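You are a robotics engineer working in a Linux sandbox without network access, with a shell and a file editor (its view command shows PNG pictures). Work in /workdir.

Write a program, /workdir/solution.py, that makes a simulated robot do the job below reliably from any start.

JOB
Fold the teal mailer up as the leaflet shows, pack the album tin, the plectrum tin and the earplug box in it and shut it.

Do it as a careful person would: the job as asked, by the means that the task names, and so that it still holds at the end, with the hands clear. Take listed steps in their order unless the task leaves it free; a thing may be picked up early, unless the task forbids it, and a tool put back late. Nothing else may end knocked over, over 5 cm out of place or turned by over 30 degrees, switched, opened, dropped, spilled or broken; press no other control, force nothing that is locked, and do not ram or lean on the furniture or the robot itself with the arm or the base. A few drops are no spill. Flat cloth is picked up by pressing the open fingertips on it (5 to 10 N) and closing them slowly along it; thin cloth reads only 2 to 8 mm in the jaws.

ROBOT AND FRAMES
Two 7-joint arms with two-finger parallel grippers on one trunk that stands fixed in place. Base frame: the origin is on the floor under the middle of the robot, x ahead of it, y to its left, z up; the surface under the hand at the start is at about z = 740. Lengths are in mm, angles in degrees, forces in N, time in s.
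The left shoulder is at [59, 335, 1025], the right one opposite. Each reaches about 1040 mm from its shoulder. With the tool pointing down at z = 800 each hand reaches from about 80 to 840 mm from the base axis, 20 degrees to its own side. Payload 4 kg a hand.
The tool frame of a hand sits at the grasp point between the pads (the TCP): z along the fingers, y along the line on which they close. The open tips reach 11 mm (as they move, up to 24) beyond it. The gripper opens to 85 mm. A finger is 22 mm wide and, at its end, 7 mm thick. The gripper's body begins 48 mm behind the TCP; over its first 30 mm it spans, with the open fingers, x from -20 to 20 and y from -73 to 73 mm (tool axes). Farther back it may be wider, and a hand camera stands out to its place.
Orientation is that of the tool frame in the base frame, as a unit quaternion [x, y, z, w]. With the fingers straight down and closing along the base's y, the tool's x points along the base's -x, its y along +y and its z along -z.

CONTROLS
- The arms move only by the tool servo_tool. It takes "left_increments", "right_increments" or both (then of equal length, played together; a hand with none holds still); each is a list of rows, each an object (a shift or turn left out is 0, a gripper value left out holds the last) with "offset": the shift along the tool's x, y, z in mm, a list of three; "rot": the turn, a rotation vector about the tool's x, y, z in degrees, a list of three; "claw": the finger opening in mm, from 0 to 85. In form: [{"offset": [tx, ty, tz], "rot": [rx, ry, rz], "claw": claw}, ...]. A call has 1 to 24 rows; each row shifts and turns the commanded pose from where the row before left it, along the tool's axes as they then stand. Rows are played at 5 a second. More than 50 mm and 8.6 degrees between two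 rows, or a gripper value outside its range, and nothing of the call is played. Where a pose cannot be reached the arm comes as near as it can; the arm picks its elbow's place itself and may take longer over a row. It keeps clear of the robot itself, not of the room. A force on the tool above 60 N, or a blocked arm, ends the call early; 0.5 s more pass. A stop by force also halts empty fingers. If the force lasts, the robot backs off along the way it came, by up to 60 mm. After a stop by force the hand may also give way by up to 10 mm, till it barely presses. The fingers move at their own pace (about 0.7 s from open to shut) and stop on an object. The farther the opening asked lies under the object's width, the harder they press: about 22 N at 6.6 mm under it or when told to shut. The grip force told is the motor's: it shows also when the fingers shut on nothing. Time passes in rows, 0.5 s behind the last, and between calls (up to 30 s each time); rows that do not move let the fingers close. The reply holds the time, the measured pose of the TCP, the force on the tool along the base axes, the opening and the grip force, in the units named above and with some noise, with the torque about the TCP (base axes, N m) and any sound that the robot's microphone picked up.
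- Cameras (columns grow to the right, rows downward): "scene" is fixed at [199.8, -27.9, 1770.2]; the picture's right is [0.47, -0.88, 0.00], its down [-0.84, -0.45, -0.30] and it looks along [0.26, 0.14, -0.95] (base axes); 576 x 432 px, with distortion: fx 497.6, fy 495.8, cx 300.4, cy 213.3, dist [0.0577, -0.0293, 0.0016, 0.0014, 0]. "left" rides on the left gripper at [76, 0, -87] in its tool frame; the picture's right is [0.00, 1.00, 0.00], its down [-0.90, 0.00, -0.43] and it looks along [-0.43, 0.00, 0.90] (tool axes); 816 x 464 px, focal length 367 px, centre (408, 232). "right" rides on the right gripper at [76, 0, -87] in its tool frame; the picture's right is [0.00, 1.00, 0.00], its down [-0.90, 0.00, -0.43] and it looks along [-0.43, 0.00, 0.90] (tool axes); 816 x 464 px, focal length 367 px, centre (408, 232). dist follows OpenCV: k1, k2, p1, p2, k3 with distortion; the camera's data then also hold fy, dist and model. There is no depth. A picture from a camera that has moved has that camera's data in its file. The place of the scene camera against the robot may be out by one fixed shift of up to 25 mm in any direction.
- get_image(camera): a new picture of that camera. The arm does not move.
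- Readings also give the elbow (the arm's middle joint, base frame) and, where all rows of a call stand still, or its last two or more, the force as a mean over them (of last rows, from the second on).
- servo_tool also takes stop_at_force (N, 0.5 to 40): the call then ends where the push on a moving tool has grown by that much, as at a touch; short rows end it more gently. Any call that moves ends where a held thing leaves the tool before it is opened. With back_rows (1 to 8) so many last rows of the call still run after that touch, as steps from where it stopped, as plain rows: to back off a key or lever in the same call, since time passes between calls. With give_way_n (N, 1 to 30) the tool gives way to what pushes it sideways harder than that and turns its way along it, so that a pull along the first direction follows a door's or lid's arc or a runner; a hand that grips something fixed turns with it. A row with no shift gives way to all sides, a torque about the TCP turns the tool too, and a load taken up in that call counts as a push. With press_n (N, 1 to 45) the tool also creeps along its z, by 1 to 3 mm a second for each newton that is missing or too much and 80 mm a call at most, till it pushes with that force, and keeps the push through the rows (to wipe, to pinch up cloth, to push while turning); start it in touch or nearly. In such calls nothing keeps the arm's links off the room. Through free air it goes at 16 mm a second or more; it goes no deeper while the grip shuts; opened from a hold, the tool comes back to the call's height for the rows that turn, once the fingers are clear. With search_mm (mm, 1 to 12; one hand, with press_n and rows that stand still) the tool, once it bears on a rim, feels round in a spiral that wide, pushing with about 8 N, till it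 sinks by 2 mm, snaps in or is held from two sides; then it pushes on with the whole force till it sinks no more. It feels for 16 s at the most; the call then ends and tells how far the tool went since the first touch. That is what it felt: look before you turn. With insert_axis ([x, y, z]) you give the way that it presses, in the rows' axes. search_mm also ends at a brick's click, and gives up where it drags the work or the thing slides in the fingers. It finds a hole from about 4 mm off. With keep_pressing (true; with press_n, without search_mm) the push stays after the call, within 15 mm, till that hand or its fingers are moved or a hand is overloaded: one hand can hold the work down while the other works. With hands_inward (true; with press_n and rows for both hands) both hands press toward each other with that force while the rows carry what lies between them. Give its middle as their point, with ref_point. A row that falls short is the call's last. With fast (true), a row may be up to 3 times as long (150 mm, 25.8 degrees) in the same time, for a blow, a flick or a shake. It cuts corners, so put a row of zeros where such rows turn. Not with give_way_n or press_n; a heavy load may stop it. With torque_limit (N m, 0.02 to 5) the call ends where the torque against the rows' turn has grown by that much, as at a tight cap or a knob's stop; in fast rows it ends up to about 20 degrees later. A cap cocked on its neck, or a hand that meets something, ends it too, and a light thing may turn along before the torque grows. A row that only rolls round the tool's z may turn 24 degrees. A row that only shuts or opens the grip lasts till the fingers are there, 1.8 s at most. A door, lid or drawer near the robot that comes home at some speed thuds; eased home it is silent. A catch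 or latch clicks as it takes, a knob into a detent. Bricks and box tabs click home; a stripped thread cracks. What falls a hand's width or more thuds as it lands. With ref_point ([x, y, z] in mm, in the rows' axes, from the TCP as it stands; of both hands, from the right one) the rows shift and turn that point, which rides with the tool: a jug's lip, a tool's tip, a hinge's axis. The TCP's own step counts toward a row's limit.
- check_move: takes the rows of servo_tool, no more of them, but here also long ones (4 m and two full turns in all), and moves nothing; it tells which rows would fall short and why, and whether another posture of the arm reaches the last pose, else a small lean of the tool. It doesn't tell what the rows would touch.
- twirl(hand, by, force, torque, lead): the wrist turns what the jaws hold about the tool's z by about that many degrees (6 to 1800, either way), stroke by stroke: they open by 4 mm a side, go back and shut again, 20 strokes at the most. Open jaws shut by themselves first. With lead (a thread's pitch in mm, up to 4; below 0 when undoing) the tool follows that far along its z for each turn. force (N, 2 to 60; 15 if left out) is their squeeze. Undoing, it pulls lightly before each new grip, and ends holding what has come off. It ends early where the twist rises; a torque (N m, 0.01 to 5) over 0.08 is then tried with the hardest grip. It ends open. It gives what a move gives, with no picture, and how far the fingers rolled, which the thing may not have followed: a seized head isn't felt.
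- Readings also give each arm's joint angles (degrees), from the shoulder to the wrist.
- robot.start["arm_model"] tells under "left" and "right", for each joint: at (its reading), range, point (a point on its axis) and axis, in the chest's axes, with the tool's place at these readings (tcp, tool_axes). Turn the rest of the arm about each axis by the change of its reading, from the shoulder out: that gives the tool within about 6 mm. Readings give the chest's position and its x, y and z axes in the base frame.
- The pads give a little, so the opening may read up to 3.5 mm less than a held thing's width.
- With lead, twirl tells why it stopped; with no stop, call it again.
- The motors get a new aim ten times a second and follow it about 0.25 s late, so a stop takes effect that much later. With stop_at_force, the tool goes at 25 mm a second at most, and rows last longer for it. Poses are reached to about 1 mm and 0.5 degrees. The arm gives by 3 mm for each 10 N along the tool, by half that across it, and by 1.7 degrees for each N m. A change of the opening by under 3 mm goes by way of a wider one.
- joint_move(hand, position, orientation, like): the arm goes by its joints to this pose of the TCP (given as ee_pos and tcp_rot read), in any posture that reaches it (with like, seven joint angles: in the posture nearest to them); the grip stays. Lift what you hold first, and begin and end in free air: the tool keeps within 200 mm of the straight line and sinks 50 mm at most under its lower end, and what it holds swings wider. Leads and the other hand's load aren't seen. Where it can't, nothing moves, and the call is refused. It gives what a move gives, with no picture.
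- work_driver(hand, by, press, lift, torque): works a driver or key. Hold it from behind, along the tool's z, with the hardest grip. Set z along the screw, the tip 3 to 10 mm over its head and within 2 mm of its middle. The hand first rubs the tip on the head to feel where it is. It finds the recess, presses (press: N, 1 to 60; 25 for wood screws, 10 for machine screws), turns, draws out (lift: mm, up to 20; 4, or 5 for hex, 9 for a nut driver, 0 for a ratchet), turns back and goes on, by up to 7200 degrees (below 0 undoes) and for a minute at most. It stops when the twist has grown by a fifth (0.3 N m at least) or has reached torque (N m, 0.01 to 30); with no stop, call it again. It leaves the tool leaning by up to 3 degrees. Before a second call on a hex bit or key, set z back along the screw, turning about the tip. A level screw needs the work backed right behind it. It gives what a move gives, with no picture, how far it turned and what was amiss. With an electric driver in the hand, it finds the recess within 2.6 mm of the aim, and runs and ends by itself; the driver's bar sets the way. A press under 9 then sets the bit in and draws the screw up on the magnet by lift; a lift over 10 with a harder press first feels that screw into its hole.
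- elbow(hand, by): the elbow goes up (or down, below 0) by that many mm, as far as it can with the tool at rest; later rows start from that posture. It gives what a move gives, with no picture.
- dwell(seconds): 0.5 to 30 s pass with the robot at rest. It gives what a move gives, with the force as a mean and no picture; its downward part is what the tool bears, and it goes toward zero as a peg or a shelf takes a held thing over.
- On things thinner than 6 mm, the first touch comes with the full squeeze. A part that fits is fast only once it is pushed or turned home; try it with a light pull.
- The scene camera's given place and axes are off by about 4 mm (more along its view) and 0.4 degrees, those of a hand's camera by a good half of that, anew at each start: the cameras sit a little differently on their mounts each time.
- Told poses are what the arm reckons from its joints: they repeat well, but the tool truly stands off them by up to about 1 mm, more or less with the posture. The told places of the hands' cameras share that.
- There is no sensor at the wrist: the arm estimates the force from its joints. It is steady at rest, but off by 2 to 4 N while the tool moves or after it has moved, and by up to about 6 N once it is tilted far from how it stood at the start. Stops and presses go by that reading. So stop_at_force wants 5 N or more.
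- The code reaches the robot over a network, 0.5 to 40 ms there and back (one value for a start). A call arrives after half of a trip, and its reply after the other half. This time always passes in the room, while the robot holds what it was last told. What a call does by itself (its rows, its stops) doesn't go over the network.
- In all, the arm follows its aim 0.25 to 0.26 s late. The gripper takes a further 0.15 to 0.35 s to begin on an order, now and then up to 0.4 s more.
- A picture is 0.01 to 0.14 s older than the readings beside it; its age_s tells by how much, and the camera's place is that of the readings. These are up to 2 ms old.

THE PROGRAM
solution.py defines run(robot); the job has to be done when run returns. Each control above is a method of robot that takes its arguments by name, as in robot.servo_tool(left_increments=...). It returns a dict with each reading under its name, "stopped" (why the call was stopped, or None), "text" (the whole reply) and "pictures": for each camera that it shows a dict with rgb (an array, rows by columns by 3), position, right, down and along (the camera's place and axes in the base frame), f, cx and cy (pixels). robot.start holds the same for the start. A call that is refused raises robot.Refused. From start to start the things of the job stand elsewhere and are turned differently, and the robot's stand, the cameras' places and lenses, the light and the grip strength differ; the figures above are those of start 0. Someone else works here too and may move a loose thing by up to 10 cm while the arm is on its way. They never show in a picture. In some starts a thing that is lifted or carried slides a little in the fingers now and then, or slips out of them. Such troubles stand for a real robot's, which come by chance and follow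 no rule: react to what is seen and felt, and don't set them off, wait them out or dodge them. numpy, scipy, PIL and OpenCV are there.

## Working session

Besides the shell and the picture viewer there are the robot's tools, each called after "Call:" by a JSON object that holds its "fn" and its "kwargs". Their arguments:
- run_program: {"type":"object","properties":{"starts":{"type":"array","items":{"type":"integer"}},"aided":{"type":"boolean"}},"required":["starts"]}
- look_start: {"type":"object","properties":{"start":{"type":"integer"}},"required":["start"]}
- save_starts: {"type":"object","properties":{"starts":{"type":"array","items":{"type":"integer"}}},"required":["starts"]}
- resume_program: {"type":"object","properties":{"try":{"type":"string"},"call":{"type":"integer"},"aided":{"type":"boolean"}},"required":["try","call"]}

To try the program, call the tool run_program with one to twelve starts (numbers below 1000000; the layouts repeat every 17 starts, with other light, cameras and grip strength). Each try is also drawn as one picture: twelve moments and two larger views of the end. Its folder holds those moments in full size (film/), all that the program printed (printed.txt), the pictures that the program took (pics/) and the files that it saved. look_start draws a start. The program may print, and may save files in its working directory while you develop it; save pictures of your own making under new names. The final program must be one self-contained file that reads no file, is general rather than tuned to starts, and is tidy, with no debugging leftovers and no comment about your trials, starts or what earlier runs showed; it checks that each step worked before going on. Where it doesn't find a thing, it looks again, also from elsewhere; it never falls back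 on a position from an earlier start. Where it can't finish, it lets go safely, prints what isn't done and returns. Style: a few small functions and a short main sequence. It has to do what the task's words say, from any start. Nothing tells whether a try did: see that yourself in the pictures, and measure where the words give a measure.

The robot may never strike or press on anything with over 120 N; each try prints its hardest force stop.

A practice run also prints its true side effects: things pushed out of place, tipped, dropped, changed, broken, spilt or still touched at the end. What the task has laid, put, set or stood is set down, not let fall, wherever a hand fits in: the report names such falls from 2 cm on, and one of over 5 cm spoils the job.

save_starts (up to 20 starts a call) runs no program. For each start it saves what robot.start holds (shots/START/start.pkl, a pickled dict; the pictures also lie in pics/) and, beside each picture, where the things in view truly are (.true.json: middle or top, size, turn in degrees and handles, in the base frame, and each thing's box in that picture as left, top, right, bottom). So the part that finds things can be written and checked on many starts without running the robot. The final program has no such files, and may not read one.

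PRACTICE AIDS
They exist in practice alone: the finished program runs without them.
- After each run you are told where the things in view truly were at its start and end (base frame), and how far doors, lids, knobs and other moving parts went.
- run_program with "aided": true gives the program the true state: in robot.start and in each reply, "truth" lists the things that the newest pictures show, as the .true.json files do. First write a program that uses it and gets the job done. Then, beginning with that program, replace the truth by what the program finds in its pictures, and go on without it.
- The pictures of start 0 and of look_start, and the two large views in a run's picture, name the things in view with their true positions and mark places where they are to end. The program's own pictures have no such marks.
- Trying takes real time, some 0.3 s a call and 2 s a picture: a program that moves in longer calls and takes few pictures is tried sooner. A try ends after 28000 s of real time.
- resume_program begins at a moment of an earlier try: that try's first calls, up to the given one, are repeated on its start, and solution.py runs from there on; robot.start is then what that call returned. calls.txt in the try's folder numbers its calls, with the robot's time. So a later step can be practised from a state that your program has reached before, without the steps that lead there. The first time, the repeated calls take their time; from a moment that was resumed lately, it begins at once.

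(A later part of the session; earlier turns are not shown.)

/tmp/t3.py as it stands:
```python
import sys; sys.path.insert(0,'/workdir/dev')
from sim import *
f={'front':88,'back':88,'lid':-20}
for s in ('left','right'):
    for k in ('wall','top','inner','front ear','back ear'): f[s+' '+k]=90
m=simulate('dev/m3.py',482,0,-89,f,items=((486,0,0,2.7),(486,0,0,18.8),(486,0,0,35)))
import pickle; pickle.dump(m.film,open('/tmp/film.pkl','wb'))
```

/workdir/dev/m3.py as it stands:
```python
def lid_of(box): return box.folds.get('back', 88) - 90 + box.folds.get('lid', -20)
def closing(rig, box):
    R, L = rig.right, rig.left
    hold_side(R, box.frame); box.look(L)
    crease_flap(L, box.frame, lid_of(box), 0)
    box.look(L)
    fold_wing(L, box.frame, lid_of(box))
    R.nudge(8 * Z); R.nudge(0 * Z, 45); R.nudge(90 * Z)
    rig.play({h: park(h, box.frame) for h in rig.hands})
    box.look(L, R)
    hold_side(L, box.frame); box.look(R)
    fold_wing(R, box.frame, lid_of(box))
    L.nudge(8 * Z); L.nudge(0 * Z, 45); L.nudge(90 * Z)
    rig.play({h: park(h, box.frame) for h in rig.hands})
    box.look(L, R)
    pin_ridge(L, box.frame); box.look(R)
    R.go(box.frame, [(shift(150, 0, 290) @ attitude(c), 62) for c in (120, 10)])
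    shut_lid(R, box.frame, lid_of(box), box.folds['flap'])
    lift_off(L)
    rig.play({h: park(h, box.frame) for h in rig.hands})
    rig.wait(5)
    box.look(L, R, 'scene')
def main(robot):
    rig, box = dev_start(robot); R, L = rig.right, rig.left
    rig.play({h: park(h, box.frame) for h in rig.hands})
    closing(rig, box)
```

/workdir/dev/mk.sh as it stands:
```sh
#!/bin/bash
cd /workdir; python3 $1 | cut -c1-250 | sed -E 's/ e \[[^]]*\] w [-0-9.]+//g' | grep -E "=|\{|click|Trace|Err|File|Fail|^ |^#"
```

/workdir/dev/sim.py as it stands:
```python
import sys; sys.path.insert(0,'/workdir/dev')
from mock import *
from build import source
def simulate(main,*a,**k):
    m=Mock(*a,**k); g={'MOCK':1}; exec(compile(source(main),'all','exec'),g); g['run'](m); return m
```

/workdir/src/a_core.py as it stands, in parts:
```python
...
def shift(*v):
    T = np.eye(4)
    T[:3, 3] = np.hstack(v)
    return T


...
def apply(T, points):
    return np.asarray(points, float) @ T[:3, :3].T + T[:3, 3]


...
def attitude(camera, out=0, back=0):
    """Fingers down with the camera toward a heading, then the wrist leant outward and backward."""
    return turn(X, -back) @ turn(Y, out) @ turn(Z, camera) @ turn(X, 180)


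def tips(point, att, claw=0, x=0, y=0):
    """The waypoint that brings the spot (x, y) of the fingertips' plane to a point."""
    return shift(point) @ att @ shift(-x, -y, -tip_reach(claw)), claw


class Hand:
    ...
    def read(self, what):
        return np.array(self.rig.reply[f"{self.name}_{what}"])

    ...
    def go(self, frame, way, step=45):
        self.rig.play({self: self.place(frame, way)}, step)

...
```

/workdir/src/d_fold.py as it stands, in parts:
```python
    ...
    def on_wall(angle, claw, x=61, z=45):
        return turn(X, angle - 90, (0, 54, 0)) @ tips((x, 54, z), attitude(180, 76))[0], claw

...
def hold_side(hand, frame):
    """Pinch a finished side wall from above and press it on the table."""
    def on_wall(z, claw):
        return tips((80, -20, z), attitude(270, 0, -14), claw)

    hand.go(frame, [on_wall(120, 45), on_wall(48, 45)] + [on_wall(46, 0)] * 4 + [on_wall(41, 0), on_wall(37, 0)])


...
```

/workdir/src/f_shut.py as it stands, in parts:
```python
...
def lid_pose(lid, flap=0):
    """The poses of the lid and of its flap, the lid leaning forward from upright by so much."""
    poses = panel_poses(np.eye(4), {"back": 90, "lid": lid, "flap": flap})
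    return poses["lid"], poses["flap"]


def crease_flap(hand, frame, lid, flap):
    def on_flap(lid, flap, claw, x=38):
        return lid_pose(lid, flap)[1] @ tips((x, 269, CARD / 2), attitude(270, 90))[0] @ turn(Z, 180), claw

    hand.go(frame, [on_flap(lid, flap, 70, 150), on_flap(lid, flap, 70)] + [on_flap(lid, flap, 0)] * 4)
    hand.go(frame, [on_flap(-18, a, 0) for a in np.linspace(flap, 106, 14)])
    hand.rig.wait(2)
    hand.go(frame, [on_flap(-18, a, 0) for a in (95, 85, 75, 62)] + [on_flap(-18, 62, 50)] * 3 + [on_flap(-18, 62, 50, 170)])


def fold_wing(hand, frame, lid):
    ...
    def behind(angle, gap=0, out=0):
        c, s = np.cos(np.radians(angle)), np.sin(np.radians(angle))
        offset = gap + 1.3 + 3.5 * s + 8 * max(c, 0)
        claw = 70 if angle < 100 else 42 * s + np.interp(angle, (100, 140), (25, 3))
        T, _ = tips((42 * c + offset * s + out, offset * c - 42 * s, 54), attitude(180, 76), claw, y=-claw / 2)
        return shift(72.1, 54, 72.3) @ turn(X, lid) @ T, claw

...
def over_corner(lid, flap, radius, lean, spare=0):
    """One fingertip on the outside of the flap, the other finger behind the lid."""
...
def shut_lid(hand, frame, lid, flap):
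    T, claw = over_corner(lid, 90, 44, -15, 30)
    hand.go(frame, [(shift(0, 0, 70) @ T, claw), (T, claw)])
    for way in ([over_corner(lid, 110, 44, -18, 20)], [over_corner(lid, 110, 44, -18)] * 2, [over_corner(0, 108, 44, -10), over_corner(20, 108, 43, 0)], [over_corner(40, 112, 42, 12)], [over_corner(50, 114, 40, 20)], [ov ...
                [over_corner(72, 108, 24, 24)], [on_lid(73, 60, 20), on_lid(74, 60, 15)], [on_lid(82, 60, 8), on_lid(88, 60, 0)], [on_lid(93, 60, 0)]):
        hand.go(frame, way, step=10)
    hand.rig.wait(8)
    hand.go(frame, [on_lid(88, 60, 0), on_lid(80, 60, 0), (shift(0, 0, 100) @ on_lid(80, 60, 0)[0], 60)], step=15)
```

```bash
cd /workdir && sed -i 's/tips((80, -20, z), attitude(270, 0, -14), claw)/tips((80, -27, z), attitude(270, 0, -20), claw)/' src/d_fold.py && sed -i 's/offset \* c - 42 \* s, 54)/offset * c - 42 * s, 36)/' src/f_shut.py && sed -i 's/^    lift_off(L)$/    lift_off(L); R.go(box.frame, [(shift(150, 0, 230) @ attitude(120), 60)])/' dev/m3.py && dev/mk.sh /tmp/t3.py
```

```text
1 2s main L [-245.5 -20.0 220.3] R [245.5 -20.0 220.3] BOX [482.0 -0.0 -89.0 0.0] front=88 back=86 lid=-21 Rfe=90 Rbe=90 Rwall=90 Rtop=90 Rinner=90 Lfe=90 Lbe=90 Lwall=90 Ltop=90 Linner=90
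5 13s crease_flap L [-37.5 46.3 174.3] back=88 lid=-14 flap=104
7 19s crease_flap L [-173.1 58.4 200.1] lid=-21 flap=55
9 24s fold_wing L [-60.5 54.2 110.7] BOX [484.2 -1.4 -89.6 2.0] back=91 lid=-16 Lwing=112 {r.linka>front 9} {r.folla>front 3}
10 25s fold_wing L [-41.6 59.0 108.8] BOX [484.2 -3.0 -89.9 1.3] lid=-25 Lwing=153 {r.linka>front 9} {r.folla>front 3}
11 29s fold_wing {r.linka>front 5} {r.folla>front 2}
12 31s fold_wing L [-157.0 61.1 108.1] BOX [483.4 0.0 -89.0 0.0] back=87 lid=-20 Lwing=88 {r.linka>front 4} {r.folla>front 2}
13 32s closing R [79.8 -27.2 44.1] BOX [482.2 -0.2 -89.0 1.6] {r.linka>front 4} {r.folla>front 2}
14 33s closing R [78.6 -29.6 47.2] BOX [482.9 -1.0 -88.4 0.0] {r.linka>front 4} {r.folla>front 1}
21 45s fold_wing R [66.1 57.3 110.0] BOX [483.2 -0.6 -87.9 1.9] back=91 lid=-15 Rwing=101
22 47s fold_wing R [39.1 59.5 108.9] lid=-24 Rwing=154
23 51s fold_wing BOX [483.5 0.5 -87.7 1.6] {l.linkb>front 1}
24 53s fold_wing R [156.9 61.7 108.1] BOX [483.1 -1.0 -88.4 0.0] back=87 lid=-20 Rwing=89 {l.linkb>front 1}
25 54s closing L [-79.8 -25.7 44.1] BOX [481.6 -0.8 -88.4 1.9] {l.linkb>front 1}
35 69s shut_lid R [0.2 91.8 177.1] {!IK right 4} {!lim right j6 112}
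36 70s shut_lid R [0.2 81.8 162.2] back=86 {r.linka>flap 1}
37 71s shut_lid R [0.2 73.2 166.4] back=91 lid=-26 flap=48 {r.linka>flap 23}
38 73s shut_lid R [-0.1 15.5 156.4] BOX [475.4 -1.3 -90.6 0.0] lid=4 flap=50 {r.linka>flap 32}
39 75s shut_lid R [-0.4 -5.4 132.2] back=81 lid=38 flap=46 {r.linka>flap 25}
40 76s shut_lid R [-0.5 -12.7 119.4] back=78 lid=52 flap=43 {r.linka>flap 26}
41 77s shut_lid R [-0.5 -22.7 105.4] BOX [476.4 -1.5 -90.1 0.0] lid=65 flap=35 {r.linka>flap 27}
42 77s shut_lid R [-0.2 -33.7 97.6] BOX [477.7 -1.6 -89.5 0.0] back=76 lid=76 flap=14 {r.linka>flap 33}
43 78s shut_lid R [-0.2 -47.0 88.8] BOX [479.0 -1.5 -89.1 0.0] lid=88 flap=-5 Lbe=92 {r.linka>flap 28}
44 79s shut_lid R [-0.2 -51.7 77.7] lid=99 flap=-35 {r.linka>flap 2}
45 80s shut_lid R [-0.2 -52.3 70.8] lid=104 flap=-40
46 88s shut_lid back=78
47 90s shut_lid R [-2.1 -51.2 187.3] BOX [479.7 -2.6 -88.8 0.0] back=88 lid=61 flap=-19 {r.linka>flap 2}
48 91s lift_off L [-90.4 -5.7 147.7] back=91 Lbe=90
```

```bash
cd /workdir && python3 - <<'EOF'
p='/workdir/src/d_fold.py'; s=open(p).read()
s=s.replace("tips((80, -27, z)","tips((80, -20, z)").replace("[on_wall(120, 45), on_wall(48, 45)] + [on_wall(46, 0)] * 4 + [on_wall(41, 0), on_wall(37, 0)]","[on_wall(120, 45), on_wall(50, 45)] + [on_wall(48, 0)] * 4 + [on_wall(43, 0), on_wall(39, 0)]")
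open(p,'w').write(s)
p='/workdir/src/f_shut.py'; s=open(p).read()
s=s.replace("""    T, claw = over_corner(lid, 90, 44, -15, 30)
    hand.go(frame, [(shift(0, 0, 70) @ T, claw), (T, claw)])
    for way in ([over_corner(lid, 110, 44, -18, 20)], [over_corner(lid, 110, 44, -18)] * 2, [over_corner(0, 108, 44, -10),""","""    def behind_flap(angle, lean, up=0):
        return tips(apply(lid_pose(lid, angle)[1], (0, 229.5 + 44, 0)) + up * Z, attitude(0, 0, -lean), 66, y=33)

    hand.go(frame, [behind_flap(flap - 15, 0, 45), behind_flap(flap - 15, 0)])
    for way in ([behind_flap(70, -4), behind_flap(90, -8), behind_flap(106, -12)], [over_corner(lid, 106, 44, -12)] * 3, [over_corner(5, 106, 44, -6),""")
s=s.replace("[on_flap(-18, a, 0) for a in np.linspace(flap, 106, 14)]","[on_flap(8, flap, 0)] * 4 + [on_flap(-18, a, 0) for a in np.linspace(flap, 106, 14)]").replace("on_flap(-18,","on_flap(-12,")
open(p,'w').write(s)
EOF
dev/mk.sh /tmp/t3.py
```

```text
1 2s main L [-245.5 -20.0 220.3] R [245.5 -20.0 220.3] BOX [482.0 -0.0 -89.0 0.0] front=88 back=86 lid=-21 Rfe=90 Rbe=90 Rwall=90 Rtop=90 Rinner=90 Lfe=90 Lbe=90 Lwall=90 Ltop=90 Linner=90
5 15s crease_flap L [-37.4 34.9 172.9] back=80 lid=6 flap=98 {!lim left j7 167}
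7 20s crease_flap L [-173.0 45.7 199.9] BOX [482.0 0.0 -89.0 0.0] back=88 lid=-5 flap=52
9 26s fold_wing L [-48.8 42.4 110.1] BOX [483.4 -3.1 -89.5 0.9] back=91 lid=-7 Lwing=132
10 27s fold_wing L [-41.8 49.5 109.3] BOX [482.9 -3.9 -89.6 1.0] lid=-9 Lwing=154
11 31s fold_wing BOX [482.9 -1.4 -89.1 0.7] Lwing=157
12 33s fold_wing L [-156.9 50.7 108.9] BOX [483.3 0.0 -89.0 0.0] back=88 lid=-5 Lwing=89
21 46s fold_wing R [59.0 45.5 109.8] BOX [482.1 -0.9 -87.8 1.9] back=91 lid=1 Rwing=114
22 48s fold_wing R [38.6 49.7 109.3] BOX [482.4 -0.0 -87.6 1.7] lid=-8 Rwing=155
24 54s fold_wing R [156.8 51.7 108.9] BOX [482.0 -1.2 -88.1 0.0] back=88 lid=-5 Rwing=89
36 72s shut_lid R [0.2 54.4 165.1] back=83 lid=8 flap=97
37 73s shut_lid R [0.2 43.7 167.1] back=79 lid=14 flap=93
38 75s shut_lid R [-0.3 6.5 147.1] BOX [480.6 -0.9 -89.7 0.0] back=82 lid=34
39 76s shut_lid R [-0.4 -11.8 122.3] back=80 lid=56 flap=91
40 77s shut_lid R [-0.4 -18.2 110.2] lid=65
41 78s shut_lid R [-0.4 -23.2 95.2] front=83 back=78 lid=78 flap=83
42 78s shut_lid R [-0.4 -30.5 91.0] front=78 back=84 flap=87
43 80s shut_lid R [-0.2 -44.0 91.1] back=87 lid=73 flap=90
44 80s shut_lid R [0.0 -53.8 77.5] back=91 lid=86
45 81s shut_lid R [0.0 -53.9 70.9] lid=91 flap=88
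46 89s shut_lid front=87
```

```bash
cd /workdir && ls && ls src dev && wc -l src/*.py dev/*.py
```

```text
dev
pics
runs
shots
solution.py
src
start0
dev:
aid.py
base0.py
build.py
kin.py
last.sh
lg.sh
lib1.py
m1.py
m2.py
m3.py
mk.sh
mock.py
mont.py
ortho.py
sim.py
tab.py

src:
a_core.py
d_fold.py
e_pack.py
f_shut.py
  199 src/a_core.py
  193 src/d_fold.py
   29 src/e_pack.py
   62 src/f_shut.py
   88 dev/aid.py
   30 dev/base0.py
   11 dev/build.py
   34 dev/kin.py
   82 dev/lib1.py
   48 dev/m1.py
   35 dev/m2.py
   26 dev/m3.py
  153 dev/mock.py
   16 dev/mont.py
   26 dev/ortho.py
    5 dev/sim.py
   10 dev/tab.py
 1047 total
```

```bash
cd /workdir && cat src/a_core.py src/d_fold.py
```

```text
"""Fold the teal mailer, pack the three things in it and shut it.

Most poses are given in the mailer's frame: the origin lies on the table under the middle of its
floor, X runs to the right side wall, Y to the back wall and lid, Z up. Moves are written for the
right hand and mirrored for the left one. Lengths are in mm, angles in degrees.
"""
import re

import cv2
import numpy as np
from scipy.spatial.transform import Rotation

X, Y, Z = np.eye(3)
TABLE = 740.0
CARD = 2.6


class Failed(Exception):
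    """A step did not work and could not be put right."""


# ---------------------------------------------------------------- geometry

def shift(*v):
    T = np.eye(4)
    T[:3, 3] = np.hstack(v)
    return T


def turn(axis, deg, about=(0, 0, 0)):
    T = np.eye(4)
    T[:3, :3] = cv2.Rodrigues(np.radians(deg) * np.asarray(axis, float))[0]
    T[:3, 3] = about - T[:3, :3] @ about
    return T


def apply(T, points):
    return np.asarray(points, float) @ T[:3, :3].T + T[:3, 3]


def heading(T):
    return np.degrees(np.arctan2(T[1, 0], T[0, 0]))


def wrap(deg, period=360):
    return (deg + period / 2) % period - period / 2


def on_table(x, y, yaw):
    return shift(x, y, TABLE) @ turn(Z, yaw)


# ---------------------------------------------------------------- the blank

def make_panels():
    """name: (parent, point on the crease, crease axis, outline), all as the blank lies flat."""
    def whole(half):
        return half + [(-x, y) for x, y in half[::-1]]

    ear = [(80, 57), (124, 57), (129, 62), (129, 106.5), (104.5, 120), (80, 122)]
    panels = {
        "floor": (None, (0, 0), X, whole([(83.3, -54), (83.3, 54)])),
        "front": ("floor", (0, -54), -X, whole([(4, -114), (9, -118), (11, -124), (80, -124), (80, -54)])),
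        "back": ("floor", (0, 54), X, whole([(80, 54), (80, 125)])),
        "lid": ("back", (0, 125), X, whole([(72.1, 125), (72.1, 229.5)])),
        "flap": ("lid", (0, 229.5), X, whole([(67, 229.5), (67, 274), (64.5, 284), (57.5, 291), (48, 293.5)])),
    }
    sides = {
        "front ear": ("front", 80, [(x, -y) for x, y in ear[::-1]]),
        "back ear": ("back", 80, ear),
        "wing": ("lid", 72.1, [(72.1, 127.3), (84, 129.5), (100, 138), (117, 152), (133, 171), (133, 200.5), (72.1, 222)]),
        "wall": ("floor", 83.3, [(83.3, -54.5), (154.3, -54.5), (154.3, 54.5), (83.3, 54.5)]),
        "top": ("wall", 154.3, [(154.3, -51), (161.2, -51), (161.2, 51), (154.3, 51)]),
        "inner": ("top", 161.2, [(161.2, -51), (229, -47.7), (229, 47.7), (161.2, 51)]),
    }
    for side, sign in (("right", 1), ("left", -1)):
        for name, (parent, crease, outline) in sides.items():
            parent = f"{side} {parent}" if parent in sides else parent
            outline = [(sign * x, y) for x, y in outline[::sign]]
            panels[f"{side} {name}"] = (parent, (sign * crease, 0), -sign * Y, outline)
    return panels


PANELS = make_panels()


def panel_poses(frame, folds):
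    poses = {None: frame}
    for name, (parent, point, axis, _) in PANELS.items():
        poses[name] = poses[parent] @ turn(axis, folds.get(name, 0), (*point, CARD / 2))
    return poses


# ---------------------------------------------------------------- hands

def tip_reach(claw):
    """How far the fingertips stand beyond the TCP at this opening."""
    return np.sqrt(57.5 ** 2 - (claw / 2 - 5.5) ** 2) - 33.3


def attitude(camera, out=0, back=0):
    """Fingers down with the camera toward a heading, then the wrist leant outward and backward."""
    return turn(X, -back) @ turn(Y, out) @ turn(Z, camera) @ turn(X, 180)


def tips(point, att, claw=0, x=0, y=0):
    """The waypoint that brings the spot (x, y) of the fingertips' plane to a point."""
    return shift(point) @ att @ shift(-x, -y, -tip_reach(claw)), claw


class Hand:
    """One arm, with the pose that it was last told."""

    def __init__(self, rig, name):
        self.rig, self.name = rig, name
        self.sign = 1 if name == "right" else -1
        self.aim, self.claw = self.pose(), 85

    def read(self, what):
        return np.array(self.rig.reply[f"{self.name}_{what}"])

    def pose(self):
        T = shift(self.read("ee_pos"))
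        T[:3, :3] = Rotation.from_quat(self.read("tcp_rot")).as_matrix()
        return T

    def mirrored(self, T):
        return np.diag([self.sign, 1, 1, 1]) @ T @ np.diag([1, self.sign, 1, 1])

    def place(self, frame, way):
        """Right-hand waypoints in a frame, as this hand's waypoints in the base frame."""
        return [(frame @ self.mirrored(T), claw) for T, claw in way]

    def local(self, frame):
        return self.mirrored(np.linalg.inv(frame) @ self.pose())

    def steps(self, way, step):
        """Waypoints cut into steps that fit one row each."""
        poses, (start, opening) = [], (self.aim, self.claw)
        for goal, claw in way:
            travel = goal[:3, 3] - start[:3, 3]
            swing = Rotation.from_matrix(start[:3, :3].T @ goal[:3, :3]).as_rotvec(degrees=True)
            count = int(max(np.linalg.norm(travel) / step, np.linalg.norm(swing) / 8.5)) + 1
            for part in np.arange(1, count + 1) / count:
                poses.append((shift(travel * part) @ start @ turn(swing, part), opening + (claw - opening) * part))
            start, opening = goal, claw
        return poses

    def row(self, goal, claw):
        change = np.linalg.inv(self.aim) @ goal
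        self.aim = goal
        if abs(claw - self.claw) > 3:  # the gripper makes a smaller change by way of a wider opening
            self.claw = claw if claw > 3 else 0
        swing = Rotation.from_matrix(change[:3, :3]).as_rotvec(degrees=True)
        return {"offset": change[:3, 3].tolist(), "rot": swing.tolist(), "claw": float(np.clip(claw, 0, 85))}

    def go(self, frame, way, step=45):
        self.rig.play({self: self.place(frame, way)}, step)

    def nudge(self, by, claw=None, step=45):
        self.rig.play({self: [(shift(by) @ self.aim, self.claw if claw is None else claw)]}, step)


class Rig:
    """The robot and its latest readings."""

    def __init__(self, robot):
        self.robot, self.reply = robot, robot.start
        self.left, self.right = self.hands = Hand(self, "left"), Hand(self, "right")
        self.left.other, self.right.other = self.right, self.left

    def call(self, control, **arguments):
        self.reply = {**self.reply, **getattr(self.robot, control)(**arguments)}
        return self.reply

    def wait(self, seconds):
        self.call("dwell", seconds=seconds)

    def resync(self):
        for hand in self.hands:
            hand.aim = hand.pose()

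    def play(self, ways, step=45):
        """Move one hand or both through waypoints in the base frame."""
        steps = {hand: hand.steps(way, step) for hand, way in ways.items()}
        count = max(map(len, steps.values()))
        for first in range(0, count, 24):
            rows = {f"{hand.name}_increments": [hand.row(*poses[min(i, len(poses) - 1)])
                                                for i in range(first, min(first + 24, count))]
                    for hand, poses in steps.items()}
            reply = self.call("servo_tool", **rows)
            if "left the tool" in (reply["stopped"] or ""):  # also told where the fingers only let go of card
                done = first + int(re.search(r"\d+", reply["stopped"])[0]) - 1
                rest = {hand: steps.get(hand, [])[done:] or [(hand.aim, hand.claw)] for hand in self.hands}
                self.resync()
                return self.play(rest, step)
            if reply["stopped"] or "out of reach" in reply["text"]:
                self.resync()
                raise Failed(reply["stopped"] or "a pose was out of reach")


# ---------------------------------------------------------------- folding

def lift_off(hand, height=70):
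    claw = 85 if hand.claw else 0
    hand.rig.play({hand: [(hand.aim, claw), (shift(0, 0, height) @ hand.aim, claw)]})


def park(hand, frame):
    """The way up and out to the hand's own side."""
    now = hand.local(frame)
    return hand.place(frame, [(shift(0, 0, max(0, 130 - now[2, 3])) @ now, hand.claw),
                              (shift(250, -20, 230) @ attitude(225, 25), hand.claw)])


def pin_floor(hand, frame, y=0):
    att = attitude(270, 40, -6)
    hand.go(frame, [tips((30, y, z), att) for z in (110, 20, 8, 2, -7)])


def pin_side(hand, frame, x=185, height=CARD):
    att = attitude(180, 58)
    hand.go(frame, [tips((x, 0, height + z), att, 60, x=-11) for z in (70, 13, 2, -6, -15)])


def slide(rig, frames, corners):
    """Take the blank through frames with the left and right fingertips in two of its inner corners."""
    def way(hand, frame, z):
        x, y = corners[hand.sign > 0]
        camera = 90 * round(wrap(180 - hand.sign * 45 - heading(frames[len(frames) // 2])) / 90)
        return frame @ tips((144 * x, 69.5 * y, z), attitude(camera))[0], 0

    rig.play({hand: [way(hand, frames[0], z) for z in (100, 14, 3, -0.5)] for hand in rig.hands})
    rig.play({hand: [way(hand, frame, -0.5) for frame in frames[1:]] for hand in rig.hands}, step=14)
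    rig.play({hand: [way(hand, frames[-1], z) for z in (8, 100)] for hand in rig.hands})


def at_edge(radius, angle, camera, up=0, roll=0, yaw=0, finger=0, claw=54):
    """Two fingers side by side behind a panel. Its crease is the X axis and it lies toward -Y."""
    point = apply(turn(X, -angle), (finger * (claw / 2 + 3), -radius, 0))
    spot = (finger * (claw / 2 + 3), 11, up - tip_reach(claw))
    return shift(point) @ turn(Z, yaw) @ turn(Y, roll) @ shift(np.negative(spot)) @ attitude(camera), claw


def pry(hand, crease, length, camera):
    """Raise a flat panel's edge: one finger rubs it up until the other can get below it."""
    def first(gap, height, roll, yaw):
        T, claw = at_edge(length + gap, 0, camera, 0, roll, yaw, -1)
        return shift(0, 0, height) @ T, claw

    hand.go(crease, [first(10, z, -1, -7) for z in (60, 14, 3, -1, -1)]
            + [first(gap, -0.7, -1, -7) for gap in (2, -3, -6)])
    hand.go(crease, [first(-6, 5, 3.5, -7), first(-7, 11, 9, -5), first(-5, 13, 10.5, 2), first(-1, 13, 10.5, 7)])


def swing(length, angles, camera):
    """Carry a pried panel round by its edge."""
    return [at_edge(length - np.interp(a, (15, 40), (6, 3)), a, camera, np.interp(a, (10, 40), (10, 14)),
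                    *np.interp(a, (25, 70), (1, 0)) * np.array((10.5, 7)), 1) for a in angles]


def lift_panel(hand, crease, length, camera, angle):
    pry(hand, crease, length, camera)
    hand.go(crease, swing(length, np.linspace(np.degrees(14 / length), angle, 10), camera))


def on_wing(back, lid, claw, out=0, tilt=0):
    """The fingers either side of the lid's right wing."""
    T, _ = tips((84, 178, CARD / 2), turn(Z, 20) @ attitude(90, 90))
    wing = panel_poses(np.eye(4), {"back": back, "lid": lid, "right wing": tilt})["right wing"]
    return wing @ T @ shift(0, 0, -out), claw


def raise_back(rig, box, goal):
    hand, holder = rig.right, rig.left
    crease = box.frame @ turn(Z, 180) @ shift(0, -54, 0)
    hand.go(crease, [(shift(0, 0, 100) @ at_edge(250, 0, 270)[0], 54)])
    pin_floor(holder, box.frame, -20)
    lift_panel(hand, crease, 239.5, 270, 90)
    hand.go(crease, swing(245, (75, 60, 45), 270) + swing(285, (48,), 270))
    hand.go(box.frame, [(shift(230, 150, 200) @ attitude(130, 45), 70)])
    box.look(hand)
    back, lid = box.folds["back"], box.folds["lid"]
    hand.go(box.frame, [on_wing(back, lid, 70, out, 14) for out in (80, 0)] + [on_wing(back, lid, 0, 0, 14)] * 3)
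    hand.go(box.frame, [on_wing(b, np.interp(b, (back, 80), (lid, 0)), 0) for b in (*np.linspace(back + 12, 95, 8), 85, 75, 65, 55, 45)])
    lift_off(holder)
    box.frame = goal
    hand.go(goal, [on_wing(45, 0, 0)], step=14)
    pin_side(holder, box.frame)
    box.look(holder)
    hand.go(box.frame, [on_wing(b, np.interp(b, (80, 157), (0, -64)), 0) for b in np.linspace(50, 157, 14)])
    rig.wait(6)
    hand.go(box.frame, [on_wing(b, lid, 0) for b, lid in ((145, -52), (130, -30), (115, -5), (100, -5), (86, -18))])
    hand.go(box.frame, [on_wing(86, -18, 50), on_wing(86, -18, 50, 90)])
    lift_off(holder)


def raise_front(rig, box):
    hand, holder = rig.right, rig.left
    crease = box.frame @ shift(0, -54, 0)

    def push(*angles, claw=54):
        return [at_edge(56, a, 270, claw=claw) for a in angles]

    hand.go(crease, [(shift(0, 0, 100) @ at_edge(80, 0, 270)[0], 54)])
    pin_floor(holder, box.frame, 5)
    lift_panel(hand, crease, 70, 270, 70)
    hand.go(crease, swing(75, (50, 30), 270) + [at_edge(78, 10, 270)])
    lift_off(holder)
    pin_side(holder, box.frame)
    hand.go(crease, push(25, 40, 55, 70, 85, 100, 115, 128, 138, 146, 158))
    rig.wait(6)
    hand.go(crease, push(158, 120, 100, 80, 60, claw=70) + [at_edge(120, 55, 270, claw=70)])
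    lift_off(holder)


def hold_back(hand, frame, angle):
    """Pinch the back wall from the side, set it upright and press it on the table."""
    def on_wall(angle, claw, x=61, z=45):
        return turn(X, angle - 90, (0, 54, 0)) @ tips((x, 54, z), attitude(180, 76))[0], claw

    hand.go(frame, [on_wall(angle, 70, 190, 80), on_wall(angle, 70, 130, 52), on_wall(angle, 70)] + [on_wall(angle, 0)] * 4)
    hand.go(frame, [on_wall(87.5, 0), on_wall(87.5, 0, z=35)], step=5)


def hold_side(hand, frame):
    """Pinch a finished side wall from above and press it on the table."""
    def on_wall(z, claw):
        return tips((80, -20, z), attitude(270, 0, -20), claw)

    hand.go(frame, [on_wall(120, 45), on_wall(50, 45)] + [on_wall(48, 0)] * 4 + [on_wall(43, 0), on_wall(39, 0)])


def fold_ear(hand, frame, end):
    """end is -1 for the front ear, 1 for the back one."""
    def behind(angle, gap=0):
        c, s = np.cos(np.radians(angle)), np.sin(np.radians(angle))
        offset = gap + 1.3 + max(5.5 * abs(s) + 6.5 * abs(c), 10 * abs(c))
        att = turn(Z, end * np.interp(angle, (30, 90), (15, 0))) @ attitude(180, 60)
        return tips((80 + 38 * c + offset * s, end * (55 - 38 * s + offset * c), 15.5), att)

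    start, _ = behind(0, 30)
    hand.go(frame, [(shift(60, 0, 30) @ start, 0), (start, 0)] + [behind(a) for a in np.linspace(0, 152, 13)])
    hand.rig.wait(4)
    hand.go(frame, [behind(125), behind(100), behind(90, 30), (shift(0, 0, 30) @ behind(90, 75)[0], 0)])


def set_upright(hand, frame, end):
    def outside(x, y):
        return tips((x, end * y, 45), attitude(180, 76))

    hand.go(frame, [outside(150, 88)] + [outside(66, y) for y in (88, 72, 63, 57)])
    hand.rig.wait(1.5)
    hand.go(frame, [outside(66, 85), outside(165, 85)])


def astride(rolled):
    """One fingertip outside the upright outer wall, the other on the inner wall, rolled over by so much."""
    top = min(90, 0.8 * rolled)
    pose = panel_poses(np.eye(4), {"right wall": 90, "right top": top, "right inner": rolled - top})["right inner"]
    upper = apply(pose, (161.2 + np.interp(rolled, (60, 80), (20, 16)), -10, 0))
    lean = np.interp(rolled, (60, 130), (62, 40))
    claw = (85 - upper[0]) / np.cos(np.radians(lean))
    return tips(upper - np.interp(rolled, (90, 120), (0, 5)) * Z, attitude(270, lean), claw, y=claw / 2)


def raise_side(hand, frame):
    """Stand the outer wall up and break the two creases above it."""
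    crease = frame @ turn(Z, 90 * hand.sign) @ shift(0, -83.3, 0)
    ridge = crease @ shift(0, 0, 76)
    lift_panel(hand, crease, 149.5, 90, 88)
    hand.go(ridge, [at_edge(58, a, 90) for a in np.linspace(105, 190, 8)])
    hand.rig.wait(2)
    hand.go(ridge, [at_edge(r, a, 90, claw=62) for r, a in ((58, 190), (58, 160), (58, 130), (58, 100), (100, 70), (170, 35))])


def roll_side(hand, frame):
    """Roll the inner wall over, draw its foot along the floor to the slots and press the tabs home."""
    def over_wall(claw, z, lean=0):
        return tips((85 - max(claw, 9.5) / 2, -10, z), attitude(270, lean), claw)

    T, claw = astride(60)
    hand.go(frame, [(shift(130, 0, -10) @ T, claw)])
    hand.go(frame, [(shift(60, 0, -8) @ T, claw), (T, claw)], step=20)
    probe(hand.rig, hand)
    hand.go(frame, [astride(a) for a in (70, 85, 100, 115, 130)] + [over_wall(34, 33, 20), over_wall(34, 22), over_wall(34, 12)], step=8)
    probe(hand.rig, hand)
    hand.go(frame, [over_wall(claw, z) for claw, z in ((27, 12), (21, 12), (15, 14), (9, 15), (5, 15)) for _ in range(2)])
    probe(hand.rig, hand)
    hand.go(frame, [over_wall(15, 15)] * 4 + [over_wall(15, 33)] + [over_wall(0, 33)] * 3)
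    hand.go(frame, [over_wall(0, 20)], step=4)
    probe(hand.rig, hand)
```

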